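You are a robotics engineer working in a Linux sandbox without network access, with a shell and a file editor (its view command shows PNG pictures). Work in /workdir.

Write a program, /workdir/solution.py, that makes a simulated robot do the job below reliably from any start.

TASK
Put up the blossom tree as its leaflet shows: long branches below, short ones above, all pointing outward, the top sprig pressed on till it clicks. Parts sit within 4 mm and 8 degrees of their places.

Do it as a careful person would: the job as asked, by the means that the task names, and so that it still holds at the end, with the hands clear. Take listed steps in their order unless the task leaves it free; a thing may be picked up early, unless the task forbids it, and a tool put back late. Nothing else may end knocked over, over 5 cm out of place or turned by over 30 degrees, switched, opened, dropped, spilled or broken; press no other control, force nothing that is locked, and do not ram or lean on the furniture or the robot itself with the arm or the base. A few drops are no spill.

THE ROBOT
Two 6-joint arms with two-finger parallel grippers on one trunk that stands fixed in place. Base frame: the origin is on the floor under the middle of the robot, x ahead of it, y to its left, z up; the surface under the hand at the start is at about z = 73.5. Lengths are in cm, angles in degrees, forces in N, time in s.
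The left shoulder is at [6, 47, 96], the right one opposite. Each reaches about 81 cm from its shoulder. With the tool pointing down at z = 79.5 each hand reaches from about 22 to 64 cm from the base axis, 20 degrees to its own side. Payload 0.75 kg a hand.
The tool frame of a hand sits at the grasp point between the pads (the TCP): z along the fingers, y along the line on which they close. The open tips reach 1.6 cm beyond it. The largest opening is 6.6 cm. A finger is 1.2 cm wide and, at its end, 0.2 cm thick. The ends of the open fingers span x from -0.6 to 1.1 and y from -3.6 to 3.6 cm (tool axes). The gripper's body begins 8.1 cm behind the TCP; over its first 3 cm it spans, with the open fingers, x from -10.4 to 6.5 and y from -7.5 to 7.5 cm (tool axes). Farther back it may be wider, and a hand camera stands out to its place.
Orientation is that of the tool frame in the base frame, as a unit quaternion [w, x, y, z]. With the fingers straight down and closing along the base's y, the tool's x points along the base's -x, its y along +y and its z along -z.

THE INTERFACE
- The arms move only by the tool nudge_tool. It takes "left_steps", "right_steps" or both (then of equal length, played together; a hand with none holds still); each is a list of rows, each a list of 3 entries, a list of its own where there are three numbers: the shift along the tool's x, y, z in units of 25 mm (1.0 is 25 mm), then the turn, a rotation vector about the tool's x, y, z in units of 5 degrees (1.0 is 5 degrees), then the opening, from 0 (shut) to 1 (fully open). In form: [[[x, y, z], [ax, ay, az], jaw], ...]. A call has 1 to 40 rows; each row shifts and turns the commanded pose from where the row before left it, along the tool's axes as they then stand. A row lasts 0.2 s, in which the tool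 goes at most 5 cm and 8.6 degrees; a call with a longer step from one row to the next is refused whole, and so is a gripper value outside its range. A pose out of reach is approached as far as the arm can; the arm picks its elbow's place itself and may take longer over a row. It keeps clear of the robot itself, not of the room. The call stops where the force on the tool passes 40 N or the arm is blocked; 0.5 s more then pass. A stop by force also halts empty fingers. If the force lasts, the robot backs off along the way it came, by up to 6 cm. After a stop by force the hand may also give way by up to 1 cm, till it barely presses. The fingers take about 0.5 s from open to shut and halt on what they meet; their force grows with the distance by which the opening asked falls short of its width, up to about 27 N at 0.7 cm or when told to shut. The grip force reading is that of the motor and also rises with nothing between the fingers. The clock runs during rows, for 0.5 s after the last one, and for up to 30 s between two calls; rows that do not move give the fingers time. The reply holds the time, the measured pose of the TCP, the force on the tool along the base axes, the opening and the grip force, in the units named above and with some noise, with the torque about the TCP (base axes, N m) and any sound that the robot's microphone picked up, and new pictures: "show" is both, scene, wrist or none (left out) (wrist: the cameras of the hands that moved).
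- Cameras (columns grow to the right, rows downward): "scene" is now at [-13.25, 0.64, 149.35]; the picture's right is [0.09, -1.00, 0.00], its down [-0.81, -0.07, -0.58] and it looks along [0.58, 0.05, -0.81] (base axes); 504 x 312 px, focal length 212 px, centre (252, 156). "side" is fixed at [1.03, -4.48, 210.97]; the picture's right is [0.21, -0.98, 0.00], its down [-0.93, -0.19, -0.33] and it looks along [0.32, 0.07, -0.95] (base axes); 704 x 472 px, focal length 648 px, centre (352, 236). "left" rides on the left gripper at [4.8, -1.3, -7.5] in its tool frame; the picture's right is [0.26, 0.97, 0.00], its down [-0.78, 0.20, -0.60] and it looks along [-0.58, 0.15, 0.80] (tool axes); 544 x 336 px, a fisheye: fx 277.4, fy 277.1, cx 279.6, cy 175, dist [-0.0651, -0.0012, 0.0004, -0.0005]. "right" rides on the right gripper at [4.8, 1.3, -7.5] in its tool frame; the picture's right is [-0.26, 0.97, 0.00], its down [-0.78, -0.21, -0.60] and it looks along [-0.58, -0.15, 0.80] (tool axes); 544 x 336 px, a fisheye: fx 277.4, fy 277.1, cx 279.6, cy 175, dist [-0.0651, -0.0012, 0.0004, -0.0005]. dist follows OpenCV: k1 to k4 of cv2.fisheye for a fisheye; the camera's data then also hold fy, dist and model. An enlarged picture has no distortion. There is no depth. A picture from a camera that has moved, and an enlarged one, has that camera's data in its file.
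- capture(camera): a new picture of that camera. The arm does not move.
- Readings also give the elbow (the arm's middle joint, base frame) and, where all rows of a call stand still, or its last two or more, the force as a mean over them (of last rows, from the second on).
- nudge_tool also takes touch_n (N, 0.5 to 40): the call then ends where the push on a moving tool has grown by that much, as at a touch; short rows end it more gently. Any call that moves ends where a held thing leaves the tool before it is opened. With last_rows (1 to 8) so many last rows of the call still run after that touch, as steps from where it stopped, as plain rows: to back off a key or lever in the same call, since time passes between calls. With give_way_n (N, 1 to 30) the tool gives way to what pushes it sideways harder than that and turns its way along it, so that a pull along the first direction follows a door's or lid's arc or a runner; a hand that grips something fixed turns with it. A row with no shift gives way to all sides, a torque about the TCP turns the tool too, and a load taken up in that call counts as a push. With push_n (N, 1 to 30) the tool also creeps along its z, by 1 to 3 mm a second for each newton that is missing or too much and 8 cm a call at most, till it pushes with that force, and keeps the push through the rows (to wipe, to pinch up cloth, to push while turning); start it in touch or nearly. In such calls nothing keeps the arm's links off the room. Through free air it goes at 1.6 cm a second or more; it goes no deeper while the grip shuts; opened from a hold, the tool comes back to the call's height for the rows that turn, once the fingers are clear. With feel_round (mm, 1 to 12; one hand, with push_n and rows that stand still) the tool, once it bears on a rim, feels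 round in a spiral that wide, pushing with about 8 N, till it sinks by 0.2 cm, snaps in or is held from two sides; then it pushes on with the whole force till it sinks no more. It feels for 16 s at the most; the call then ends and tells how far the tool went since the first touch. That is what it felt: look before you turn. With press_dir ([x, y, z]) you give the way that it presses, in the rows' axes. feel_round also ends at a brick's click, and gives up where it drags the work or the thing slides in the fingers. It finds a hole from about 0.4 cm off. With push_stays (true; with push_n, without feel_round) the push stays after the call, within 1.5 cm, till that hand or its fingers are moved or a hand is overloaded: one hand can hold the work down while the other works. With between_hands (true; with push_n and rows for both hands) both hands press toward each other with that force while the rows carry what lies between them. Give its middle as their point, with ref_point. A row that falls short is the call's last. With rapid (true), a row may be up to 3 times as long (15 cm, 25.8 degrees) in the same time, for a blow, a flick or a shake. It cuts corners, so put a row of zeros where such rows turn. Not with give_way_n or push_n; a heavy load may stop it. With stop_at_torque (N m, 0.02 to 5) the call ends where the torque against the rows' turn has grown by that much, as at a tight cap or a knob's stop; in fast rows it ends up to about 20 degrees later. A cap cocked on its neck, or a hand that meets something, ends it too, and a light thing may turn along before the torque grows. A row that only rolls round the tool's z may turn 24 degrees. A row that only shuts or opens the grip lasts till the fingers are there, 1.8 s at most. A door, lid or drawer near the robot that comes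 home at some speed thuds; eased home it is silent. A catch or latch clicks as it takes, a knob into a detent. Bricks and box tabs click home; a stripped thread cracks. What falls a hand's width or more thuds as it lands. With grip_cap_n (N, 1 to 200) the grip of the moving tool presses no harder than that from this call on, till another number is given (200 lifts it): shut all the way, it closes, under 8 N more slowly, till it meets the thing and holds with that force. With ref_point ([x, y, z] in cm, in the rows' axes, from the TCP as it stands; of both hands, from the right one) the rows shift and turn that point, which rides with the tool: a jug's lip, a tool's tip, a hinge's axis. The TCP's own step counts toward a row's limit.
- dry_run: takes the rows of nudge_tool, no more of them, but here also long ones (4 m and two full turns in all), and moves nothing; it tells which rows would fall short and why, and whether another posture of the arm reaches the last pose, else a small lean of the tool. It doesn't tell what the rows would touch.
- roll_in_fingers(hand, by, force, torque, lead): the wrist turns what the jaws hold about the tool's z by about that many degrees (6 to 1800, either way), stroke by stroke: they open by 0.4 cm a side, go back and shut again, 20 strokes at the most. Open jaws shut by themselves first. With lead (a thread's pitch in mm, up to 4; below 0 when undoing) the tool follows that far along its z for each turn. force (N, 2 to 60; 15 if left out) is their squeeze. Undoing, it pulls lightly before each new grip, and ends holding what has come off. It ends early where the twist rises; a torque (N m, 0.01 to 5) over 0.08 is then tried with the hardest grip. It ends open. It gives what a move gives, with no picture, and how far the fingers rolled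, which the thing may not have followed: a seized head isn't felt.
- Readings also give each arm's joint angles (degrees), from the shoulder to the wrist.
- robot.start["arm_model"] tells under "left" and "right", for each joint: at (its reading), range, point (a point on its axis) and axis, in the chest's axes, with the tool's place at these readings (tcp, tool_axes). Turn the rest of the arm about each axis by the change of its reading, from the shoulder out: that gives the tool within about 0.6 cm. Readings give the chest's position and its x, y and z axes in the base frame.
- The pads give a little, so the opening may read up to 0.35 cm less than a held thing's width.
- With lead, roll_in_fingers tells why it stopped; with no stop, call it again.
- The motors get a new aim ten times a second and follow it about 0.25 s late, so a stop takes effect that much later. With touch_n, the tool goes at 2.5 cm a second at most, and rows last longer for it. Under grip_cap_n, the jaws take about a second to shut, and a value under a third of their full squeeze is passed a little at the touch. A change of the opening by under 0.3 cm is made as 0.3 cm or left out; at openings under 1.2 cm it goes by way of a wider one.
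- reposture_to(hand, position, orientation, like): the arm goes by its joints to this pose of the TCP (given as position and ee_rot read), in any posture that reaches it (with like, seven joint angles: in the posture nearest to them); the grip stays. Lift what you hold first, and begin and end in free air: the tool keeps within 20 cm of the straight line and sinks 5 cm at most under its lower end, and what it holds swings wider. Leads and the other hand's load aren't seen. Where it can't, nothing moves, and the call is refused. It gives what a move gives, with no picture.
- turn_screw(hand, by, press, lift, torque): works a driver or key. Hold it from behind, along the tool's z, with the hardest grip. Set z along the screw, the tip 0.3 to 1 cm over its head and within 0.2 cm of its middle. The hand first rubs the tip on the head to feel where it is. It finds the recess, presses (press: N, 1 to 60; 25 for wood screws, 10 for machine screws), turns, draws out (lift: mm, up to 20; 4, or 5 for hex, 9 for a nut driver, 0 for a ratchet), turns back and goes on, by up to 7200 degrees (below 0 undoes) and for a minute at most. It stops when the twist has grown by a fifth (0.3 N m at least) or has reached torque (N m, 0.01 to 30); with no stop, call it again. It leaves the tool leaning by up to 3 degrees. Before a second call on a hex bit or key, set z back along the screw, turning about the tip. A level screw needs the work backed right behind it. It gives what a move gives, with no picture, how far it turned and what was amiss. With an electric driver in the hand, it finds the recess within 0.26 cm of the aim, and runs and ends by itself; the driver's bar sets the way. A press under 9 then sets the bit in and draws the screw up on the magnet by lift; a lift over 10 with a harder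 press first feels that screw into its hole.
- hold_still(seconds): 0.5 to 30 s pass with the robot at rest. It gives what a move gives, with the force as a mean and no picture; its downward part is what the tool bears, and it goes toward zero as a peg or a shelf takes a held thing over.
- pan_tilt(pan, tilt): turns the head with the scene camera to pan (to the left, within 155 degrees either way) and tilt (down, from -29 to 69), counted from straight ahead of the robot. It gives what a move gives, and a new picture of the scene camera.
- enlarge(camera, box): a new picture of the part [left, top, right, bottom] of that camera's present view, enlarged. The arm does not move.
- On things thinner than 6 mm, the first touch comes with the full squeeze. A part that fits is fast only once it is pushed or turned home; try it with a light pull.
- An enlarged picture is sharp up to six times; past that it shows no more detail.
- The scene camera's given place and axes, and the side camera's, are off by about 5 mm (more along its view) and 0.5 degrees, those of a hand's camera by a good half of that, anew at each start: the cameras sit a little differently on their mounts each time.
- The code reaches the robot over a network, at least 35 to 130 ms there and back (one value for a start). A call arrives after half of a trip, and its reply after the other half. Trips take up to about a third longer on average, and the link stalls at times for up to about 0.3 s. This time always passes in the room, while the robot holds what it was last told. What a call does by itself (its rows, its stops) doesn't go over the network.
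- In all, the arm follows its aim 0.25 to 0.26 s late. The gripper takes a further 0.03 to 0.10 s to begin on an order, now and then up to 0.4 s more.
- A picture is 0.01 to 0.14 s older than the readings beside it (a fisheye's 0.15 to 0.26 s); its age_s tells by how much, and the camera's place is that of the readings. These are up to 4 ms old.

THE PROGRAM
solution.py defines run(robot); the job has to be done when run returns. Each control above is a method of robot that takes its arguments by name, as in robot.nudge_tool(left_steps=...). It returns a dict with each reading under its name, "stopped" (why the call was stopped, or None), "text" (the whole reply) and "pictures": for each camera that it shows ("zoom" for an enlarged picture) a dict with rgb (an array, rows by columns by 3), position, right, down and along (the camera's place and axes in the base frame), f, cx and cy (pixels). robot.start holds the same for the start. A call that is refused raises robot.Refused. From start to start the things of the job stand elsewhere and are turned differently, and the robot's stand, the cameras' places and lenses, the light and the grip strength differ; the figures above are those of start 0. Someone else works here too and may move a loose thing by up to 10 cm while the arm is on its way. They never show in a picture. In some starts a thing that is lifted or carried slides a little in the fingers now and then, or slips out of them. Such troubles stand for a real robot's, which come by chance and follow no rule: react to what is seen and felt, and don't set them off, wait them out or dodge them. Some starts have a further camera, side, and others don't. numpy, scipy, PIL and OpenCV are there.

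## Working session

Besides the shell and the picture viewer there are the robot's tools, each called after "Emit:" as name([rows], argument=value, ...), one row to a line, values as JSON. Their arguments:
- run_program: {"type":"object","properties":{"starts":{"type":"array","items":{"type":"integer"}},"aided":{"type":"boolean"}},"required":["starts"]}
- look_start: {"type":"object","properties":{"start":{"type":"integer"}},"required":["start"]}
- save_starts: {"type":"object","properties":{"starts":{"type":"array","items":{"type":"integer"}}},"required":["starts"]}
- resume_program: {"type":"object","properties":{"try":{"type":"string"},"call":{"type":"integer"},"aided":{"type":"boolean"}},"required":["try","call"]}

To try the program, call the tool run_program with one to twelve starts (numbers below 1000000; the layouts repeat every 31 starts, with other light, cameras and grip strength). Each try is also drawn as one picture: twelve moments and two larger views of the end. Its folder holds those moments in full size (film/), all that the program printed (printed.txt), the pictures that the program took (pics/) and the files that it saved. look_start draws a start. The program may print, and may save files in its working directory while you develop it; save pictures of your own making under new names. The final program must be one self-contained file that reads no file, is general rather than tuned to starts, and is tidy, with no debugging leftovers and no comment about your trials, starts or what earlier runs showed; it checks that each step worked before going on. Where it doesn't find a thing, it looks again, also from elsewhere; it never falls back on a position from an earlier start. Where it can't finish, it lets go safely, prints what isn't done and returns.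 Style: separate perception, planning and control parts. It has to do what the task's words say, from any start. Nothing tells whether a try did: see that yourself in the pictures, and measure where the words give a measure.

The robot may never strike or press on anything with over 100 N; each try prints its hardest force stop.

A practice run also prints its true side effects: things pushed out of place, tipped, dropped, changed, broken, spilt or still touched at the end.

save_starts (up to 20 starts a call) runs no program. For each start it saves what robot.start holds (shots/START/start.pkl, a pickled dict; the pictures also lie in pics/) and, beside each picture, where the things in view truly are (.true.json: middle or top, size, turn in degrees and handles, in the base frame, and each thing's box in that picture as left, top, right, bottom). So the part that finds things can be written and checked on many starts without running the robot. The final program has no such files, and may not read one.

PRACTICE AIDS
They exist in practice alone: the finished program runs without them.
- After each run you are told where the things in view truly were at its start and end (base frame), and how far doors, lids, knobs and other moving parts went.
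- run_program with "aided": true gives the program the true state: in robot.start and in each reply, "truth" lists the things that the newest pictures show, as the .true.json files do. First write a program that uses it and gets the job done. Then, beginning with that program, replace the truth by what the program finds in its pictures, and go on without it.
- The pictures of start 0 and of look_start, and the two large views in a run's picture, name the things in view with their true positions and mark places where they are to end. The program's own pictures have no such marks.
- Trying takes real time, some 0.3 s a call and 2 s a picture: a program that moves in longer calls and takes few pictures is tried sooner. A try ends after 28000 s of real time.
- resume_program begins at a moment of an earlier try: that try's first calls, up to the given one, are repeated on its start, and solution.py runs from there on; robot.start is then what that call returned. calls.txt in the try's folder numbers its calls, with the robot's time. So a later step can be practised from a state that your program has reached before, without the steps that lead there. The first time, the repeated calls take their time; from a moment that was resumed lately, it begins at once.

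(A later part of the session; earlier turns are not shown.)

```bash
cd /workdir; cat src/a_math.py src/b_arm.py src/c_shapes.py
```

```text
from contextlib import suppress
from typing import NamedTuple
import numpy as np
import cv2
from scipy import ndimage
from scipy.spatial.transform import Rotation

UP = np.array([0.0, 0.0, 1.0])
RANDOM = np.random.default_rng(0)


def unit(v):
    v = np.asarray(v, float)
    return v / np.maximum(np.linalg.norm(v, axis=-1, keepdims=True), 1e-12)


def norm(v):
    return float(np.linalg.norm(v))


def pose(R=None, p=None):
    T = np.eye(4)
    if R is not None:
        T[:3, :3] = R
    if p is not None:
        T[:3, 3] = p
    return T


def shift(x=0.0, y=0.0, z=0.0):
    return pose(p=[x, y, z])


def rot(v):
    return Rotation.from_rotvec(v).as_matrix()


def rotvec(R):
    return Rotation.from_matrix(R).as_rotvec()


def spin(axis, angle):
    """Rotation matrix, or a stack of them, about a coordinate axis; radians."""
    angle = np.asarray(angle, float)
    i, j = (axis + 1) % 3, (axis + 2) % 3
    R = np.zeros(angle.shape + (3, 3))
    R[..., axis, axis] = 1
    R[..., i, i] = R[..., j, j] = np.cos(angle)
    R[..., j, i] = np.sin(angle)
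    R[..., i, j] = -R[..., j, i]
    return R


def turn(axis, degrees):
    return pose(spin(axis, np.radians(degrees)))


def upright(rows):
    """A stack of poses from rows of x, y, z and yaw in degrees."""
    rows = np.asarray(rows, float)
    T = np.tile(np.eye(4), (len(rows), 1, 1))
    T[:, :3, :3], T[:, :3, 3] = spin(2, np.radians(rows[:, 3])), rows[:, :3]
    return T


def inv(T):
    R = np.swapaxes(T[..., :3, :3], -1, -2)
    out = np.zeros_like(T)
    out[..., :3, :3] = R
    out[..., :3, 3] = -(R @ T[..., :3, 3:])[..., 0]
    out[..., 3, 3] = 1
    return out


def apply(T, X):
    """Points X carried by the pose T, or by each of a stack of poses."""
    X = np.asarray(X, float)
    if T.ndim == 2:
        return X @ T[:3, :3].T + T[:3, 3]
    return X @ np.swapaxes(T[..., :3, :3], -1, -2) + T[..., None, :3, 3]


def frame(p, z, x_hint):
    z = unit(z)
    x = unit(np.asarray(x_hint, float) - z * np.dot(x_hint, z))
    return pose(np.c_[x, np.cross(z, x), z], p)


def apart(A, B, at=(0, 0, 0)):
    """Distance (cm) at a point of the frames, and angle (degrees), between two poses."""
    return norm(apply(A, at) - apply(B, at)), np.degrees(norm(rotvec(A[:3, :3].T @ B[:3, :3])))


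def blend(A, B, t):
    return pose(A[:3, :3] @ rot(t * rotvec(A[:3, :3].T @ B[:3, :3])), A[:3, 3] + t * (B[:3, 3] - A[:3, 3]))


def moved(T, step, about):
    """T shifted by step[:3] and turned by the rotation vector step[3:] about a point."""
    R = rot(step[3:])
    return pose(R @ T[:3, :3], R @ (T[:3, 3] - about) + about + step[:3])


def wrap(angle):
    return (angle + np.pi) % (2 * np.pi) - np.pi


def yaw_of(T):
    return np.degrees(np.arctan2(T[1, 0], T[0, 0]))


def tilt_of(T):
    return np.degrees(np.arccos(np.clip(T[2, 2], -1, 1)))


def spread(cm, degrees):
    """Six sizes: for the shifts along, and the turns about, the three axes."""
    return np.r_[np.broadcast_to(cm, 3), np.radians(np.broadcast_to(degrees, 3))]
from a_math import *

HANDS = ("left", "right")
OTHER = {"left": "right", "right": "left"}
SIDE = {"left": 1.0, "right": -1.0}
SHOULDER = {hand: np.array([6.0, 47.0 * SIDE[hand], 96.0]) for hand in HANDS}
UPPER_ARM, FOREARM, WRIST_TO_TCP, KINK = np.hypot(30, 5.96), 30.0, 19.97, np.arctan2(5.96, 30)
JOINT_LOW = np.radians([-171, -100, 24, -170, -100, -170])
JOINT_HIGH = np.radians([171, 68, 165, 170, 121, 170])
FULL_OPENING = 6.6


def chain(hand, q):
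    """Tool pose, joint axes and points on them, for one or many sets of joint angles."""
    q, s = np.asarray(q, float), -SIDE[hand]
    A = spin(2, s * q[..., 0])
    B = A @ spin(1, q[..., 1] + q[..., 2])
    C = B @ spin(2, s * q[..., 3])
    R = C @ spin(1, q[..., 4]) @ spin(2, s * q[..., 5])
    elbow = SHOULDER[hand] + UPPER_ARM * (A @ spin(1, q[..., 1] + KINK))[..., 2]
    wrist = elbow + FOREARM * B[..., 2]
    T = np.zeros(q.shape[:-1] + (4, 4))
    T[..., :3, :3], T[..., :3, 3], T[..., 3, 3] = R, wrist + WRIST_TO_TCP * R[..., 2], 1
    shoulder = np.broadcast_to(SHOULDER[hand], elbow.shape)
    axes = np.stack([s * A[..., 2], A[..., 1], A[..., 1], s * B[..., 2], C[..., 1], s * R[..., 2]], -2)
    return T, axes, np.stack([shoulder, shoulder, elbow, wrist, wrist, wrist], -2)


def forward(hand, q):
    return chain(hand, q)[0]


def jacobian(hand, q, point):
    """Shift of a point that rides on the tool, and turn of the tool, for each joint."""
    _, axes, points = chain(hand, q)
    return np.c_[np.cross(axes, point - points), axes].T


def inverse(hand, T):
    """Both wrist postures (axis -2) for one or many tool poses; out of reach, the elbow is straight."""
    s = -SIDE[hand]
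    w = T[..., :3, 3] - WRIST_TO_TCP * T[..., :3, 2] - SHOULDER[hand]
    heading = np.arctan2(w[..., 1], w[..., 0])
    bend = np.arccos(np.clip(((w * w).sum(-1) - UPPER_ARM ** 2 - FOREARM ** 2) / (2 * UPPER_ARM * FOREARM), -1, 1))
    lean = (np.arctan2(np.hypot(w[..., 0], w[..., 1]), w[..., 2])
            - np.arctan2(FOREARM * np.sin(bend), UPPER_ARM + FOREARM * np.cos(bend)))
    M = np.swapaxes(spin(2, heading) @ spin(1, lean + bend), -1, -2) @ T[..., :3, :3]
    q = np.stack([s * heading, lean - KINK, bend + KINK, s * np.arctan2(M[..., 1, 2], M[..., 0, 2]),
                  np.arccos(np.clip(M[..., 2, 2], -1, 1)), s * np.arctan2(M[..., 2, 1], -M[..., 2, 0])], -1)
    return np.stack([q, wrap(q * [1, 1, 1, 1, -1, 1] + [0, 0, 0, np.pi, 0, np.pi])], -2)


def nearest_posture(hand, T, like):
    """The joint angles for tool poses T that lie nearest to the angles `like`."""
    like = np.asarray(like)[..., None, :]
    both = like + wrap(inverse(hand, T) - like)
    cost = np.abs(both - like).sum(-1)
    return np.where((cost[..., 0] <= cost[..., 1])[..., None], both[..., 0, :], both[..., 1, :])


def in_range(q, degrees_over=0.0):
    return ((q > JOINT_LOW - np.radians(degrees_over)) & (q < JOINT_HIGH + np.radians(degrees_over))).all(-1)


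def camera_mount(hand):
    """Where a hand's camera nominally sits in the tool frame."""
    s = SIDE[hand]
    return frame([4.8, -1.28 * s, -7.48], [-0.5776, 0.153 * s, 0.8018], [0.2566 * s, 0.9665, 0])
from functools import cached_property, lru_cache
from b_arm import *


def block(centre, half, radius=0.0, stuff=None, R=None):
    """A box of that half size whose edges are rounded."""
    return pose(R, centre), np.maximum(np.array(half, float) - radius, 0), radius, stuff


def rod(a, b, radius, stuff=None):
    a, b = np.array(a, float), np.array(b, float)
    return frame((a + b) / 2, b - a, [0.3, 0.8, 0.5]), np.array([0, 0, norm(b - a) / 2]), radius, stuff


def ball(centre, radius, stuff=None):
    return pose(p=centre), np.zeros(3), radius, stuff


class Shape:
    """A rough body, made of rounded boxes, for clearances and lines of sight."""

    def __init__(self, pieces):
        self.pieces = pieces
        frames = np.array([piece[0] for piece in pieces])
        half = np.array([piece[1] for piece in pieces])
        radius = np.array([piece[2] for piece in pieces])
        self.local = np.swapaxes(inv(frames)[:, :3], 0, 1).astype(np.float32)
        self.half, self.radius = half.T[..., None].astype(np.float32), radius[:, None].astype(np.float32)
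        reach = (np.abs(frames[:, :3, :3]) @ half[..., None])[..., 0] + radius[:, None]
        self.low, self.high = (frames[:, :3, 3] - reach).min(0), (frames[:, :3, 3] + reach).max(0)
        self.middle = (self.low + self.high) / 2

    def distances(self, X):
        """Signed distance from each piece (rows) to each point (columns)."""
        d = np.abs(self.local[..., :3] @ X.T.astype(np.float32) + self.local[..., 3:]) - self.half
        inside = np.minimum(d.max(0), 0)
        return np.sqrt(np.square(np.maximum(d, 0, out=d), out=d).sum(0)) + inside - self.radius

    def distance(self, X):
        return np.concatenate([self.distances(X[i:i + 4000]).min(0) for i in range(0, max(len(X), 1), 4000)])

    @cached_property
    def balls(self):
        """Balls (x, y, z, radius) that fill the shape."""
        out = []
        for T, half, radius, _ in self.pieces:
            core, size = half - half.min(), radius + half.min()
            steps = [np.linspace(-h, h, 1 + int(np.ceil(2 * h / max(1.3 * size, 0.4)))) for h in core]
            out += [[*apply(T, p), size] for p in grid(*steps)]
            if half.min() > 0.2:
                out += [[*apply(T, p), radius] for p in grid(*np.c_[-half, half])]
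        return np.array(out)


def grid(*axes):
    return np.stack(np.meshgrid(*axes, indexing="ij"), -1).reshape(-1, len(axes))


def carry(T, balls):
    """Balls carried by a pose, or by each of a stack of poses."""
    X = apply(T, balls[:, :3])
    return np.concatenate([X, np.broadcast_to(balls[:, 3:], X.shape[:-1] + (1,))], -1)


def clearance(things, balls, enough=3.0):
    """Least gap, up to `enough`, between the things (shape, pose) and each set of balls (last but one axis)."""
    flat = np.ascontiguousarray(balls.reshape(-1, 4).T, dtype=np.float32)
    gap = np.full(flat.shape[1], enough, np.float32)
    for shape, T in things:
        middle = apply(T, shape.middle).astype(np.float32)
        reach = (np.abs(T[:3, :3]) @ (shape.high - shape.middle) + enough).astype(np.float32)
        near = np.flatnonzero(np.abs(flat[2] - middle[2]) - flat[3] < reach[2])
        for axis in (1, 0):
            near = near[np.abs(flat[axis, near] - middle[axis]) - flat[3, near] < reach[axis]]
        if len(near):
            gap[near] = np.minimum(gap[near], shape.distance(apply(inv(T), flat[:3, near].T)) - flat[3, near])
    return gap.reshape(balls.shape[:-1]).min(-1)


def in_sight(things, eyes, X, skip=1.3):
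    """Whether nothing stands between each eye and each point; the last `skip` cm before a point don't count."""
    ray = eyes[..., None, :] - X
    length = np.linalg.norm(ray, axis=-1, keepdims=True)
    along = np.minimum(skip + np.cumsum(np.linspace(0, 1.5, 32))[:, None], length[..., None, :] - 1.6)
    points = X[..., None, :] + (ray / length)[..., None, :] * along
    return clearance(things, np.concatenate([points, np.zeros_like(along)], -1), 0.1) > 0.05


@lru_cache(maxsize=None)
def gripper_shape(millimetres):
    """A hand in its tool frame, with the fingers that far apart."""
    pieces = [block([-0.1, 0, -8.4], [2.9, 7.6, 1.3], 0.8), block([-0.8, 0, -11.3], [3.0, 2.4, 2.0], 1.0),
              block([-8.0, 0, -11.3], [3.0, 2.7, 2.5], 1.2), block([-4.0, 0, -13.0], [3.0, 2.0, 1.5], 1.4),
              rod([0, 0, -15.5], [0, 0, -20], 3.8), rod([5.0, -1.4, -8.1], [5.0, 1.4, -8.1], 1.4), rod([4.6, 0, -9.3], [2.0, 0, -11.0], 1.6)]
    for side in (-1, 1):
        for z in (1.5, 1.2, 0.85, 0.4, -0.15, -0.85, -1.7, -2.7, -3.9):
            back = 1.6 - z
            radius = 0.1 + back / 6.3
            y, x = side * (millimetres / 20 + radius + 0.05 * max(-z, 0)), 0.6 + 0.35 * back - radius
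            pieces.append(rod([-x, y, z], [x, y, z], radius))
        pieces.append(block([0, side * (millimetres / 20 + 1.3), -6.0], [2.0, 1.3, 1.3], 1.1))
    return Shape(pieces)


def gripper(opening):
    return gripper_shape(int(round(10 * opening)))


def arm_balls(hand, q):
    """Balls along the upper arm and the forearm."""
    points = chain(hand, q)[2]
    shoulder, elbow, wrist = (points[..., i:i + 1, :] for i in (0, 2, 3))
    X = np.concatenate([shoulder + (elbow - shoulder) * np.linspace(0.4, 1, 4)[:, None],
                        elbow + (wrist - elbow) * np.linspace(0.15, 0.9, 7)[:, None]], -2)
    return np.concatenate([X, np.broadcast_to(np.r_[[6.5] * 4, [4.0] * 7][:, None], X.shape[:-1] + (1,))], -1)


def arm_shape(hand, q):
    _, _, points = chain(hand, q)
    return Shape([rod(0.6 * points[0] + 0.4 * points[2], points[2], 6.5), rod(points[2], points[3], 4.0)])
```

```bash
cd /workdir; cat src/d_models.py src/e_kit.py
```

```text
from copy import copy
from c_shapes import *

PAINTS = ("bark", "peg", "bloom", "socket", "moss", "glaze", "holder", "board", "table", "finger", "paper", "hole")
KIT_PAINTS = 6


def square(half, z, corner=0.0):
    """A ring of points round a square, with rounded corners if wanted."""
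    return np.array([[sx * (half - corner) + corner * np.cos(a), sy * (half - corner) + corner * np.sin(a), z]
                     for k, (sx, sy) in enumerate([(1, 1), (-1, 1), (-1, -1), (1, -1)])
                     for a in np.radians(90 * k + np.array([0, 30, 60, 90] if corner else [0]))])


def circle(radius, z, count=16):
    a = np.arange(count) * 2 * np.pi / count
    return np.c_[radius * np.cos(a), radius * np.sin(a), np.full(count, z)]


class Solid:
    """An exact convex body, lofted through rings of points: its planes, and its edges with the planes beside them."""

    def __init__(self, rings, paint, creases=True, traced=True, joined=(), at=np.eye(4)):
        rings = np.array([apply(at, ring) for ring in rings])
        m, n = rings.shape[:2]
        points, sides, planes = rings.reshape(-1, 3), {}, []
        faces = [[i * n + j, i * n + (j + 1) % n, i * n + n + (j + 1) % n, i * n + n + j] for i in range(m - 1) for j in range(n)]
        for face in faces + [list(range(n)), list(range(m * n - n, m * n))]:
            P = points[face]
            normal = unit(np.cross(P - P.mean(0), np.roll(P, -1, 0) - P.mean(0)).sum(0))
            normal *= np.sign(normal @ (P.mean(0) - points.mean(0)))
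            for a, b in zip(face, face[1:] + face[:1]):
                sides.setdefault((min(a, b), max(a, b)), []).append(len(planes))
            planes.append(np.r_[normal, -normal @ P.mean(0)])
        sides = {(a, b): faces for (a, b), faces in sides.items() if a // n != b // n or a // n not in joined}
        self.planes, self.paint = np.array(planes), PAINTS.index(paint)
        self.ends, self.beside = points[np.array(list(sides))], self.planes[np.array(list(sides.values()))]
        self.creased = ((self.beside[:, 0, :3] * self.beside[:, 1, :3]).sum(1) < 0.5) & creases
        self.traced, self.sunk, self.outward = traced, False, self.beside[..., :3].sum(1)


class Hollow(Solid):
    """A square mouth in a top face: its lower edge shows where the wall faces the eye, else its upper edge."""

    def __init__(self, upper, lower, depth, paint, at):
        super().__init__([square(lower, -depth), square(upper, 0)], paint, at=at)
        walls, top, height = -self.planes[:4], self.planes[-1], apply(inv(at), self.ends)[..., 2]
        upper_edges, lower_edges = (height > -1e-6).all(1), (height < -1e-6).all(1)
        self.ends = np.r_[self.ends[upper_edges], self.ends[lower_edges]]
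        wall = walls[np.abs(self.ends.mean(1) @ walls[:, :3].T + walls[:, 3]).argmin(1)]
        self.beside = np.stack([wall, np.r_[[top] * 4, wall[4:]]], 1)
        self.creased, self.sunk, self.planes = np.arange(8) >= 4, True, self.planes[:0]
        self.outward = self.ends.mean(1) - np.repeat(self.ends.reshape(2, 8, 3).mean(1), 4, 0)


def limb(path, radii, paint="bark", **options):
    """Round solids along a bent line."""
    path = np.array(path, float)
    along = unit(np.diff(path, axis=0))
    along = unit(np.r_[along[:1], along[:-1] + along[1:], along[-1:]])
    rings = [apply(frame(p, z, [0.3, 0.9, 0.01]), circle(r, 0)) for p, z, r in zip(path, along, radii)]
    return [Solid(rings[i:i + 2], paint, creases=False, joined=(0, 1), **options) for i in range(len(path) - 1)]


def sphere_points(count):
    k = np.arange(count) + 0.5
    z, a = 1 - 2 * k / count, k * np.pi * (3 - 5 ** 0.5)
    return np.c_[np.sqrt(1 - z * z) * np.cos(a), np.sqrt(1 - z * z) * np.sin(a), z]


class Model:
    """A thing of the kit: exact solids for tracing edges, and a rough painted shape for all else."""
    SIDES = sphere_points(160)

    def __init__(self, name, solids, pieces, mark=None, cell=0.3):
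        self.name, self.shape, self.mark, self.cell = name, Shape(pieces), mark, cell
        traced = [s for s in solids if s.traced]
        self.ends, self.beside, self.creased, self.outward = (np.concatenate([getattr(s, key) for s in traced])
                                                              for key in ("ends", "beside", "creased", "outward"))
        self.paint, self.sunk = (np.concatenate([[getattr(s, key)] * len(s.ends) for s in traced]) for key in ("paint", "sunk"))
        planes = [s.planes for s in solids if len(s.planes)]
        self.planes, self.first = np.concatenate(planes), np.cumsum([0] + [len(p) for p in planes[:-1]])
        if mark:
            balls = Shape([piece for piece in pieces if piece[3] == mark]).balls
            self.heart = np.average(balls[:, :3], 0, balls[:, 3] ** 2)

    def squeezed(self, direction, ratio):
        """The model as it looks when a grip has narrowed it."""
        S, twin = np.eye(3) - (1 - ratio) * np.outer(direction, direction), copy(self)
        twin.ends, twin.beside, twin.planes = self.ends @ S, self.beside @ pose(np.linalg.inv(S)), self.planes @ pose(np.linalg.inv(S))
        twin.looks = (self.looks[0] @ S.astype(np.float32), *self.looks[1:])
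        return twin

    def outline(self, eye, spacing):
        """Points on the edges that an eye sees: place, direction, outward side (zero on a crease) and paint."""
        front = self.beside @ np.r_[eye, 1] > 0
        rim = front[:, 0] != front[:, 1]
        edges = np.flatnonzero(rim | (front.all(1) & self.creased))
        lengths = np.linalg.norm(self.ends[edges, 1] - self.ends[edges, 0], axis=1)
        marks = np.arange(spacing / 2, lengths.sum(), spacing)
        k = np.searchsorted(np.cumsum(lengths), marks)
        edges, t = edges[k], (np.cumsum(lengths)[k] - marks) / lengths[k]
        along = self.ends[edges, 1] - self.ends[edges, 0]
        X = self.ends[edges, 0] + along * t[:, None]
        rate = (X - eye).astype(np.float32) @ self.planes[:, :3].T.astype(np.float32)
        cut = -(self.planes @ np.r_[eye, 1]).astype(np.float32) / np.where(rate == 0, 1e-9, rate)
        enter = np.maximum.reduceat(np.where(rate < 0, cut, 0), self.first, 1)
        leave = np.minimum.reduceat(np.where(rate >= 0, cut, 9), self.first, 1)
        slack = np.where(self.sunk[edges], 0.9, 0.03) / np.linalg.norm(X - eye, axis=1)
        seen = ~((enter < leave - 1e-4) & (enter < 1 - slack[:, None])).any(1)
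        outward = np.where(self.sunk[edges, None], self.outward[edges], self.outward[edges] * rim[edges, None])
        return X[seen], unit(along[seen]), outward[seen], self.paint[edges[seen]]

    @cached_property
    def looks(self):
        """For each side that it may be seen from: points, and their colour layers and weights, on it and just beside it."""
        shape, cell, random = self.shape, self.cell, np.random.default_rng(1)
        X = grid(*[np.arange(a - cell, b + cell, cell * 0.6) for a, b in zip(shape.low, shape.high)])
        X = X[np.abs(shape.distance(X) + 0.3 * cell) < 0.42 * cell]
        paints = np.array([PAINTS.index(piece[3]) for piece in shape.pieces])[shape.distances(X).argmin(0)]
        count, out = 130, []
        for side in self.SIDES:
            F = frame(shape.middle, side, [0.6, 0.7, 0.1])
            Y = apply(inv(F), X)
            corner = Y[:, :2].min(0) - 3 * cell
            spot = np.round((Y[:, :2] - corner) / cell).astype(int)
            nearest, order = np.full(spot.max(0) + 4, -1), np.argsort(Y[:, 2])
            nearest[tuple(spot[order].T)] = order
            depth, source = ndimage.distance_transform_edt(nearest < 0, return_indices=True)
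            cells = np.argwhere((depth == 0) | ((depth > 1.2) & (depth < 2.3)))
            owner, beside = nearest[tuple(source[:, cells[:, 0], cells[:, 1]])], depth[tuple(cells.T)] > 0
            weight = np.where(paints[owner] == PAINTS.index("bloom"), 0.45, np.where(paints[owner] == PAINTS.index("peg"), 2.0, 1.0))
            layer = paints[owner] + KIT_PAINTS * beside
            order = np.argsort(layer, kind="stable")
            picked = order[np.searchsorted(np.cumsum(weight[order]), (np.arange(count) + random.random(count)) * weight.sum() / count)]
            points = apply(F, np.c_[corner + cells * cell, Y[owner, 2]][picked])
            out.append((points, layer[picked], weight.sum() * cell ** 2 / count))
        return tuple(np.array(column, np.float32) for column in zip(*out))
from d_models import *

TABLE_TOP, BOARD_TOP, BOARD_HALF = 73.5, 74.4, (31.0, 27.5)
TRUNK_PEG, BRANCH_PEG, TRUNK_TOP, PIN_TOP = 2.87, 2.0, 15.5, 16.7
MOSS_TOP, CAP_WIDTH = 4.97, 2.1
SOCKETS = [turn(2, angle) @ shift(radius, 0, top) for angle, radius, top in
           [(45, 5, 8.3), (135, 5, 7.5), (225, 5, 8.5), (315, 5, 7.7), (0, 2.9, 12.7), (110, 2.9, 13.5), (-110, 2.9, 13.1)]]
HOLDERS = ([(-25.6 + 9.2 * k, 14.5, 1.52, 2.2) for k in range(4)] + [(-24.7 + 8.5 * k, -15.5, 1.52, 2.2) for k in range(3)]
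           + [(-23.55, 0, 2.27, 2.9)])
STANDS = upright([(x, y, height, yaw) for x, y, _, height in HOLDERS[:-1] for yaw in (0, 90, 180, 270)])
BLOSSOMS = {
    "long": [(5.7, 0.4, 4.3, 1.0), (5.7, 0.0, 3.6, 1.2), (6.3, 0.8, 5.5, 1.1), (6.4, 0.5, 2.9, 1.1), (6.5, 0.1, 3.9, 1.7), (7.3, -1.3, 4.6, 1.2),
             (7.4, 1.2, 4.0, 1.3), (7.9, 2.2, 4.5, 0.8), (8.4, -0.2, 4.1, 1.2), (8.4, -2.1, 5.7, 0.8), (8.5, 1.2, 3.5, 0.6), (10.3, -0.5, 4.1, 0.8)],
    "short": [(3.6, -1.0, 3.5, 0.8), (3.7, 0.3, 4.5, 1.2), (3.9, 0.7, 5.6, 1.0), (4.2, -0.3, 3.5, 1.1), (4.4, 0.7, 3.5, 1.0), (4.8, -1.5, 4.2, 0.8),
              (5.3, -1.4, 3.8, 0.6), (6.1, 1.1, 3.6, 0.6)],
    "sprig": [(-1.6, 0.0, 5.2, 1.0), (-0.4, -0.3, 5.8, 0.8), (0.1, -0.4, 6.6, 0.7), (0.1, 0.5, 6.5, 0.6), (0.1, 0.2, 4.8, 1.1), (1.9, -0.1, 5.3, 0.9)]}


def blossoms(name):
    return [ball(b[:3], b[3], "bloom") for b in BLOSSOMS[name]]


def pot_model():
    solids = [Solid([square(5.85, 0), square(5.85, 5.39)], "glaze"), Hollow(5.4, 5.399, 5.39 - MOSS_TOP, "moss", shift(z=5.39)),
              Hollow(0.945, 0.82, 0.14, "hole", shift(z=MOSS_TOP))]
    pieces = [block([0, 0, 2.2], [5.85, 5.85, 2.2], 0.1, "glaze"), block([0, 0, MOSS_TOP - 0.5], [5.4, 5.4, 0.5], 0.1, "moss")]
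    pieces += [block(spin(2, a) @ [5.6, 0, 4.7], [0.25, 5.85, 0.7], 0.1, "glaze", spin(2, a)) for a in np.arange(4) * np.pi / 2]
    return Model("pot", solids, pieces, "moss", 0.5)


def trunk_model():
    solids = [Solid([square(0.595, 0), square(0.8, 0.42), square(0.8, TRUNK_PEG)], "peg"),
              Solid([circle(2.3, TRUNK_PEG, 20), circle(2.18, 3.07, 20)], "bark", joined=(1,)),
              Solid([circle(2.1, 3.1), circle(1.5, 4.7)], "bark", traced=False), Solid([circle(1.5, 4.7), circle(1.17, 12)], "bark", traced=False),
              Solid([circle(1.17, 12, 20), circle(1.045, TRUNK_TOP, 20)], "bark", joined=(0,)),
              Solid([circle(0.4, TRUNK_TOP), circle(0.4, 16.38), circle(0.285, PIN_TOP)], "peg", creases=False)]
    pieces = [block([0, 0, 1.45], [0.8, 0.8, 1.45], 0.15, "peg"), rod([0, 0, 4.4], [0, 0, 7], 1.5, "bark"), rod([0, 0, 7], [0, 0, 11], 1.3, "bark"),
              rod([0, 0, 11], [0, 0, 14.4], 1.1, "bark"), rod([0, 0, 15.5], [0, 0, 16.3], 0.4, "peg")]
    pieces += [block([0, 0, 14.9], [0.85, 0.85, 0.6], 0.45, "bark", spin(2, a)) for a in (0, np.pi / 4)]
    pieces += [rod([0, 0, 3.5], end, 0.55, "bark") for end in circle(1.8, 3.4, 8)]
    for T in SOCKETS:
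        root, elbow = np.r_[1.2 * unit(T[:2, 3]), T[2, 3] - 4.0], apply(T, [-0.2, 0, -2.8])
        solids += [Solid([square(0.728, -2.1), square(0.728, 0)], "socket", at=T), Hollow(0.533, 0.415, 0.12, "hole", T),
                   Solid([square(0.728, -2.5), square(0.728, -2.11)], "bark", traced=False, at=T)] + limb([root, elbow], [0.65, 0.55], traced=False)
        pieces += [block(apply(T, [0, 0, -1.1]), [0.73, 0.73, 1.1], 0.1, "socket", T[:3, :3]), rod(root, elbow, 0.62, "bark")]
    return Model("trunk", solids, pieces, "socket", 0.4)


def branch_model(name, bend, end):
    path = [[0.2, 0, 1.61], [bend, 0, 1.81], [end, 0, 2.6]]
    bevel = [(0, 0.295), (0.04, 0.155), (0.155, 0.04), (0.31, 0)]
    rings = bevel + [(2.2 - z, inset) for z, inset in bevel[::-1]]
    solids = [Solid([square(0.28, -BRANCH_PEG), square(0.402, 0.25 - BRANCH_PEG), square(0.402, 0)], "peg"),
              Solid([square(0.7 - inset, z, 0.311 - inset) for z, inset in rings], "bark", creases=False)] + limb(path, [0.536, 0.49, 0.39])
    pieces = [block([0, 0, -0.95], [0.4, 0.4, 1.05], 0.2, "peg"), block([0, 0, 1.1], [0.7, 0.7, 1.1], 0.3, "bark"),
              rod(path[0], path[1], 0.52, "bark"), rod(path[1], path[2], 0.45, "bark")]
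    return Model(name, solids, pieces + blossoms(name), "bloom")


def sprig_model():
    solids = [Solid([circle(1.047, 0, 24), circle(1.047, 2.2, 24), circle(0.42, 3.0, 24)], "bark")]
    pieces = [rod([0, 0, 1.05], [0, 0, 1.8], 1.05, "bark"), rod([0, 0, 2.6], [0, 0, 3.6], 0.4, "bark")]
    pieces += [rod(end * [-1, -1, 1], end, 0.4, "bark") for end in circle(0.65, 0.4, 8)[:4]]
    return Model("sprig", solids, pieces + blossoms("sprig"), "bloom")


def board_model():
    solids = [Solid([square(1, z) * [*BOARD_HALF, 1] for z in (TABLE_TOP - BOARD_TOP, 0)], "board", creases=False)]
    solids += [Solid([square(half, 0), square(half, height)], "holder", at=shift(x, y)) for x, y, half, height in HOLDERS]
    return Model("board", solids, [block([0, 0, -2], [*BOARD_HALF, 2], 0, "board")])


POT, TRUNK, SPRIG, BOARD = pot_model(), trunk_model(), sprig_model(), board_model()
LONG, SHORT = branch_model("long", 2.6, 5.0), branch_model("short", 1.48, 2.75)
BLOCKS = Shape([block([x, y, height / 2], [half, half, height / 2]) for x, y, half, height in HOLDERS])
LEAFLET = Shape([block([14.6, 0, 13], [1.2, 22, 14.5], 0.5, R=spin(1, np.radians(15))), block([24, 0, 13], [7, 22, 14], 0.5)])
PLACES = [(LONG, T) for T in SOCKETS[:4]] + [(SHORT, T) for T in SOCKETS[4:]] + [(SPRIG, shift(z=TRUNK_TOP))]
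TRUNK_SEATS = [turn(2, 90 * k) @ shift(z=2.27) for k in range(4)]
```

```bash
cd /workdir; cat src/f_vision.py
```

```text
from e_kit import *

# For each paint, with the board at BOARD_TINT: mean and spread of lightness ln(G), warmth ln(R/B) and hue ln(RB/GG),
# then the slopes of warmth on lightness, of hue on lightness and of hue on warmth.
BOARD_TINT = np.array([0.23, -0.37, 4.75])
COLOURS = {
    "bark": (4.08, 0.74, -0.07, 0.27, 0.07, 0.03, -0.14, -0.0, -0.16),
    "peg": (4.49, 0.2, -0.04, 0.24, 0.07, 0.024, -0.19, -0.0, -0.09),
    "bloom": (4.44, 1.72, -1.16, 0.41, 0.19, 0.182, 0.03, -0.15, -0.71),
    "socket": (4.47, 0.42, -0.98, 0.42, 0.15, 0.151, -0.13, 0.04, -0.07),
    "moss": (4.52, 0.55, -0.87, 0.23, 0.12, 0.124, 0.02, -0.05, -0.16),
    "glaze": (4.09, -0.27, 0.24, 0.24, 0.21, 0.045, 0.08, -0.1, -0.15),
    "holder": (4.38, 0.76, -0.14, 0.36, 0.08, 0.034, -0.21, 0.01, -0.23),
    "board": (4.75, 0.6, -0.14, 0.21, 0.05, 0.022, -0.07, -0.03, -0.11),
    "table": (4.03, 0.81, 0.1, 0.23, 0.14, 0.032, -0.39, -0.01, -0.17),
    "finger": (3.52, 0.28, -0.01, 0.37, 0.15, 0.054, -0.18, -0.04, -0.15),
    "paper": (5.19, 0.17, -0.05, 0.22, 0.06, 0.023, -0.1, -0.0, -0.22),
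    "hole": (2.3, 0.6, -0.1, 0.35, 0.5, 0.3, 0, 0, 0),
}
LOOK_ALIKES = {"bark": [("holder", 0.25), ("table", 0.15)], "socket": [("moss", 0.5)], "moss": [("socket", 0.5)], "glaze": [("peg", 0.5), ("paper", 0.5)],
               "peg": [("paper", 0.4)]}
CLOSE_ENOUGH, EDGE_SPACING = 0.045, 3.0


def sample(image, uv):
    uv = uv.astype(np.float32, copy=False)
    return cv2.remap(image, uv[..., 0], uv[..., 1], cv2.INTER_LINEAR, borderMode=cv2.BORDER_REPLICATE)


def tints(rgb):
    L = np.log(rgb.astype(np.float32) + 4)
    return np.stack([L[..., 0] - L[..., 1], L[..., 2] - L[..., 1], L[..., 1]], -1)


def board_tint(rgb):
    """The colour of the board in a picture, or None if it shows little of it."""
    t = tints(cv2.blur(rgb, (5, 5))[::4, ::4]).reshape(-1, 3)
    hue = t[:, 0] + t[:, 1]
    board = (hue < -0.04) & (hue > -0.3) & (t[:, 0] > 0.04) & (t[:, 1] < -0.18) & (t[:, 2] > 4.1)
    return np.median(t[board], 0) if board.mean() > 0.2 else None


class View:
    """A pinhole picture, with the chance of each paint at each pixel."""

    def __init__(self, picture, camera, tint, distance, joints, openings):
        self.camera, self.joints, self.openings = camera, joints, openings
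        self.f, self.centre = picture["f"], np.array([picture["cx"], picture["cy"]]) - 0.5
        self.given = frame(picture["position"], picture["along"], picture["right"])
        self.size, self.scale = np.array(picture["rgb"].shape[1::-1]), self.f / distance
        self.smooth = cv2.GaussianBlur(picture["rgb"].astype(np.float32), (0, 0), 0.8)
        self.shrink = min(0.75, 14 / self.scale)
        small = cv2.resize(self.smooth, None, fx=self.shrink, fy=self.shrink, interpolation=cv2.INTER_AREA)
        r, b, light = np.moveaxis(tints(small) - (tint - BOARD_TINT).astype(np.float32), -1, 0)
        features = light, np.minimum(r - b, 1.8), cv2.GaussianBlur(np.maximum(r + b, -1.3), (0, 0), 0.5)
        chance = {}
        for paint, numbers in COLOURS.items():
            mean, sigma, slope = np.reshape(numbers, (3, 3)).astype(np.float32)
            light, warmth, hue = (x - m for x, m in zip(features, mean))
            miss = sum((x / s) ** 2 for x, s in zip((light, warmth - slope[0] * light, hue - slope[1] * light - slope[2] * warmth), sigma))
            chance[paint] = (1 + miss / 8) ** -5.5 / sigma.prod()
        total = sum(chance.values())
        self.chance = np.array([(chance[paint] + sum(share * chance[twin] for twin, share in LOOK_ALIKES.get(paint, ()))) / total for paint in PAINTS])
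        self.uncover()

    def pixel(self, X):
        return self.centre + self.f * X[..., :2] / np.maximum(X[..., 2:], 1)

    def holds(self, uv, margin=3):
        return ((uv > margin) & (uv < self.size - 1 - margin)).all(-1)

    def layer(self, paint):
        return self.chance[PAINTS.index(paint)]

    def blurred(self, image, cm):
        return cv2.GaussianBlur(image, (0, 0), cm * self.scale * self.shrink)

    def read(self, stack, layer, uv):
        """Values from a stack of maps, each point from its own layer."""
        spot = np.clip((uv + 0.5) * np.float32(self.shrink) - 0.5, 0, np.array(stack.shape[:0:-1], np.float32) - 1)
        spot[..., 1] += layer * stack.shape[1]
        return sample(stack.reshape(-1, stack.shape[2]), spot)

    def depth(self, things, camera, swell=0.0):
        """A rough map of the distance to the things (shape, pose)."""
        depth = np.full(self.chance.shape[1:], 999, np.float32)
        balls = np.concatenate([np.zeros((0, 4))] + [carry(inv(camera) @ T, shape.balls) for shape, T in things])
        balls = balls[balls[:, 2] > balls[:, 3] + 3]
        balls = balls[np.argsort(-balls[:, 2])]
        spots = np.round((self.pixel(balls[:, :3]) + 0.5) * self.shrink - 0.5).astype(int)
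        for spot, (_, _, z, radius) in zip(spots.tolist(), balls):
            cv2.circle(depth, spot, int(max(radius + swell, 0) * self.f / z * self.shrink), z, -1)
        return depth

    def screen(self, things, camera):
        """A test of which points, in the camera's frame, lie behind or inside the things."""
        depth = self.depth(things, camera, -0.05)[None]

        def hides(Y):
            inside = clearance(things, np.c_[apply(camera, Y), np.zeros(len(Y))][:, None], 0.0) < -0.15
            return inside | (self.read(depth, 0, self.pixel(Y)[None])[0] < Y[:, 2] - 0.3)
        return hides

    def uncover(self):
        self.covered, self.maps = np.zeros(self.chance.shape[1:], bool), {}

    def cover(self, things, camera, nearer_than=900, swell=0.25):
        """Take the pixels of things already known out of the search."""
        self.covered, self.maps = self.covered | (self.depth(things, camera, swell) < nearer_than), {}

    def evidence(self, blur):
        """Maps of how well each pixel suits a point of each paint of the kit, then a point beside that paint."""
        if blur not in self.maps:
            hidden = self.layer("finger") + 0.6 * self.layer("bloom") + 0.6 * self.layer("hole")
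            stack = np.concatenate([np.minimum(2 * self.chance[:KIT_PAINTS] - 1 + hidden, 1), -self.chance[:KIT_PAINTS]])
            stack[PAINTS.index("peg")] += 0.7 * self.layer("holder")
            stack[:, self.covered] = 0
            for image in stack:
                image[...] = self.blurred(image, blur)
            stack[:, [0, -1]] = stack[:, :, [0, -1]] = 0
            self.maps[blur] = stack
        return self.maps[blur]

    def edges(self, model, T, reach, hides=None):
        """Seek the model's outline near where the pose T puts it: points, edge pixels, normals, found, and not hidden."""
        X, along, outward, paint = model.outline(inv(T)[:3, 3], EDGE_SPACING / self.scale)
        Y = apply(T, X)
        uv = self.pixel(Y)
        keep = self.holds(uv, 5) & (Y[:, 2] > 3)
        if hides and keep.any():
            keep &= ~hides(Y)
        X, along, outward, paint, uv = X[keep], along[keep], outward[keep], paint[keep, None], uv[keep]
        if not len(X):
            return X, uv, uv, keep[:0], keep[:0]
        tangent = unit(self.pixel(apply(T, X + 0.01 * along)) - uv)
        normal = tangent[:, ::-1] * [-1, 1]
        out = np.sign(((self.pixel(apply(T, X + 0.01 * outward)) - uv) * normal).sum(1))
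        normal *= np.where(out < 0, -1, 1)[:, None]
        reach = round(max(2, reach * self.scale))
        s = np.arange(-reach - 1, reach + 1.01, 0.5)
        spots = uv[:, None] + normal[:, None] * s[:, None]
        profile = sum(sample(self.smooth, spots + k * tangent[:, None]) for k in (-1.5, 0, 1.5)) / 3
        slope = (profile[:, 2:] - profile[:, :-2]) / (profile.mean((1, 2))[:, None, None] + 10)
        grey = slope.mean(2)
        strength = np.sqrt(grey ** 2 + 4 * ((slope - grey[..., None]) ** 2).sum(2))
        a, b, c, s, spots = strength[:, :-2], strength[:, 1:-1], strength[:, 2:], s[2:-2], spots[:, 2:-2]
        beside = [spots + k * normal[:, None] * max(2.0, 0.1 * self.scale) for k in (-1, 1)]
        inner, outer = (self.read(self.chance, paint, at) for at in beside)
        suits = np.where(out[:, None] == 0, np.minimum(inner, outer), inner * (1 - 0.5 * outer))
        suits = np.where(paint == PAINTS.index("hole"), grey[:, 1:-1] > 0, suits)
        finger, bloom = (np.maximum(*(self.read(self.chance, PAINTS.index(name), at) for at in beside)) for name in ("finger", "bloom"))
        hidden = (finger > 0.5) & (inner < 0.5) | (bloom > 0.5)
        score = ((b > a) & (b >= c) & (b > 0.025) & ~hidden) * np.minimum(b, 0.15) * (0.15 + suits) * np.exp(-(s / reach) ** 2)
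        i, k = np.arange(len(X)), score.argmax(1)
        offset = s[k] + 0.25 * np.clip((a - c)[i, k] / np.minimum((a - 2 * b + c)[i, k], -1e-9), -2, 2)
        return X, uv + normal * offset[:, None], normal, (score[i, k] > 0) & (suits[i, k] > 0.08), ~hidden[:, len(s) // 2]


def edge_terms(view, camera, T, model, marks, reach):
    """Normal equations for the thing's pose from the edge points found; and the lengths (cm) matched and open to view."""
    X, edge, normal, found, open_ = marks
    Y = apply(inv(camera) @ T, X)
    miss = ((view.pixel(Y) - edge) * normal).sum(1) * Y[:, 2] / view.f
    slope = np.c_[normal, -(normal * Y[:, :2]).sum(1) / Y[:, 2]] @ camera[:3, :3].T
    J = np.c_[slope, np.cross((X - model.shape.middle) @ T[:3, :3].T, slope)]
    length, blur = EDGE_SPACING / view.scale, 1 / view.scale
    weight = found * length / (0.02 ** 2 + (0.3 * blur) ** 2) / (1 + (miss / max(0.4 * reach, 0.8 * blur)) ** 2) ** 2
    matched = found & open_ & (np.abs(miss) < max(CLOSE_ENOUGH, 0.8 * blur))
    return (J.T * weight) @ J, (J.T * weight) @ miss, length * np.array([matched.sum(), open_.sum()])


def snap(model, shots, T, screens, reaches=(0.45, 0.3, 0.2, 0.12, 0.08)):
    """Pull a pose onto the edges in the shots (view, camera pose); also gives the lengths matched and open to view."""
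    tether, total = np.diag(spread(0.2, 5) ** -2), np.zeros(6)
    for reach in reaches:
        marks = [view.edges(model, inv(camera) @ T, reach, hides) for (view, camera), hides in zip(shots, screens)]
        for _ in range(2):
            H, g, lengths = map(sum, zip(*(edge_terms(view, camera, T, model, m, reach) for (view, camera), m in zip(shots, marks))))
            step = -np.linalg.solve(H + tether, g + tether @ total)
            T, total = moved(T, step, apply(T, model.shape.middle)), total + step
    return T, lengths / len(shots)


def agreement(model, shots, T, blur, paint=None):
    """How well (cm2) the colours in the shots, or just one, suit the model at each pose of a stack."""
    points, layers, weights = model.looks
    total = np.zeros(len(T))
    for view, camera in shots:
        for first in range(0, len(T), 2000):
            M = (inv(camera) @ T[first:first + 2000]).astype(np.float32)
            toward = -(apply(M, [model.shape.middle]) @ M[:, :3, :3])[:, 0]
            side = (toward @ model.SIDES.T).argmax(1)
            X = points[side] @ np.swapaxes(M[:, :3, :3], 1, 2) + M[:, None, :3, 3]
            uv = view.centre.astype(np.float32) + np.float32(view.f) * X[..., :2] / np.maximum(X[..., 2:], 1)
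            counted = True if paint is None else layers[side] == PAINTS.index(paint)
            total[first:first + 2000] += (view.read(view.evidence(blur), layers[side], uv) * counted).sum(1) * weights[side]
    return total / len(shots)


def jiggle(T, about, steps):
    """Each pose shifted and turned, about a point of the thing, by its row of steps."""
    out, pivot = T.copy(), apply(T, [about])[:, 0]
    out[:, :3, :3] = rot(steps[:, 3:]) @ T[:, :3, :3]
    out[:, :3, 3] = pivot + steps[:, :3] - out[:, :3, :3] @ about
    return out


def distinct(model, T, score, count, gap):
    """The best poses that differ from each other."""
    order = np.argsort(-score)[:40 * count]
    marks = apply(T[order], model.shape.middle + 4 * np.eye(3) - 1).reshape(len(order), -1)
    kept, open_ = [], np.ones(len(order), bool)
    while open_.any() and len(kept) < count:
        kept.append(open_.argmax())
        open_ &= np.abs(marks - marks[kept[-1]]).max(1) > gap
    return order[kept]


def climb(model, shots, T, prior, stride=spread(0.5, 9), keep=24):
    """From a stack of guesses to the few poses, best first, that the colours and the prior like most."""
    score = agreement(model, shots, T, 0.4) + prior(T)
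    for size, blur, count in ((1, 0.4, keep), (0.7, 0.4, keep), (0.5, 0.15, keep // 2), (0.3, 0.15, keep // 3), (0.2, 0.15, 5), (0.12, 0.15, 4)):
        T = T[distinct(model, T, score, count, 1.2)]
        for _ in range(2):
            steps = RANDOM.normal(size=(len(T), 40, 6)) * stride * size
            steps[:, 0] = 0
            tried = jiggle(np.repeat(T, 40, 0), model.shape.middle, steps.reshape(-1, 6))
            scores = (agreement(model, shots, tried, blur) + prior(tried)).reshape(len(T), 40)
            T, score = tried.reshape(-1, 40, 4, 4)[np.arange(len(T)), scores.argmax(1)], scores.max(1)
    order = distinct(model, T, score, 4, 1.2)
    return T[order], score[order]


@lru_cache(maxsize=None)
def all_turns():
    """Orientations about 14 degrees apart."""
    poles = np.array([frame(np.zeros(3), z, [0.6, 0.7, 0.1]) for z in sphere_points(200)])
    return (poles[:, None] @ np.array([turn(2, a) for a in np.arange(0, 360, 15)])).reshape(-1, 4, 4)


def patches(shots, paint, X, size, count):
    """The points, among X, round which the shots show most of a paint."""
    share = np.ones(len(X))
    for view, camera in shots:
        uv = view.pixel(apply(inv(camera), X))
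        dense = view.blurred(np.where(view.covered, np.float32(0.06), view.layer(paint) + 0.1 * view.layer("finger")), size)
        value = np.concatenate([view.read(dense[None], 0, part[None])[0] for part in np.array_split(uv, 1 + len(X) // 30000)])
        share *= np.where(view.holds(uv), value, 0.08)
    share, found = share ** (1 / len(shots)), []
    while len(found) < count and share.max() > 0.14:
        found.append(X[share.argmax()])
        share[np.linalg.norm((X - found[-1]) * [1, 1, 0.6], axis=1) < 2.4 * size] = 0
    return found
```

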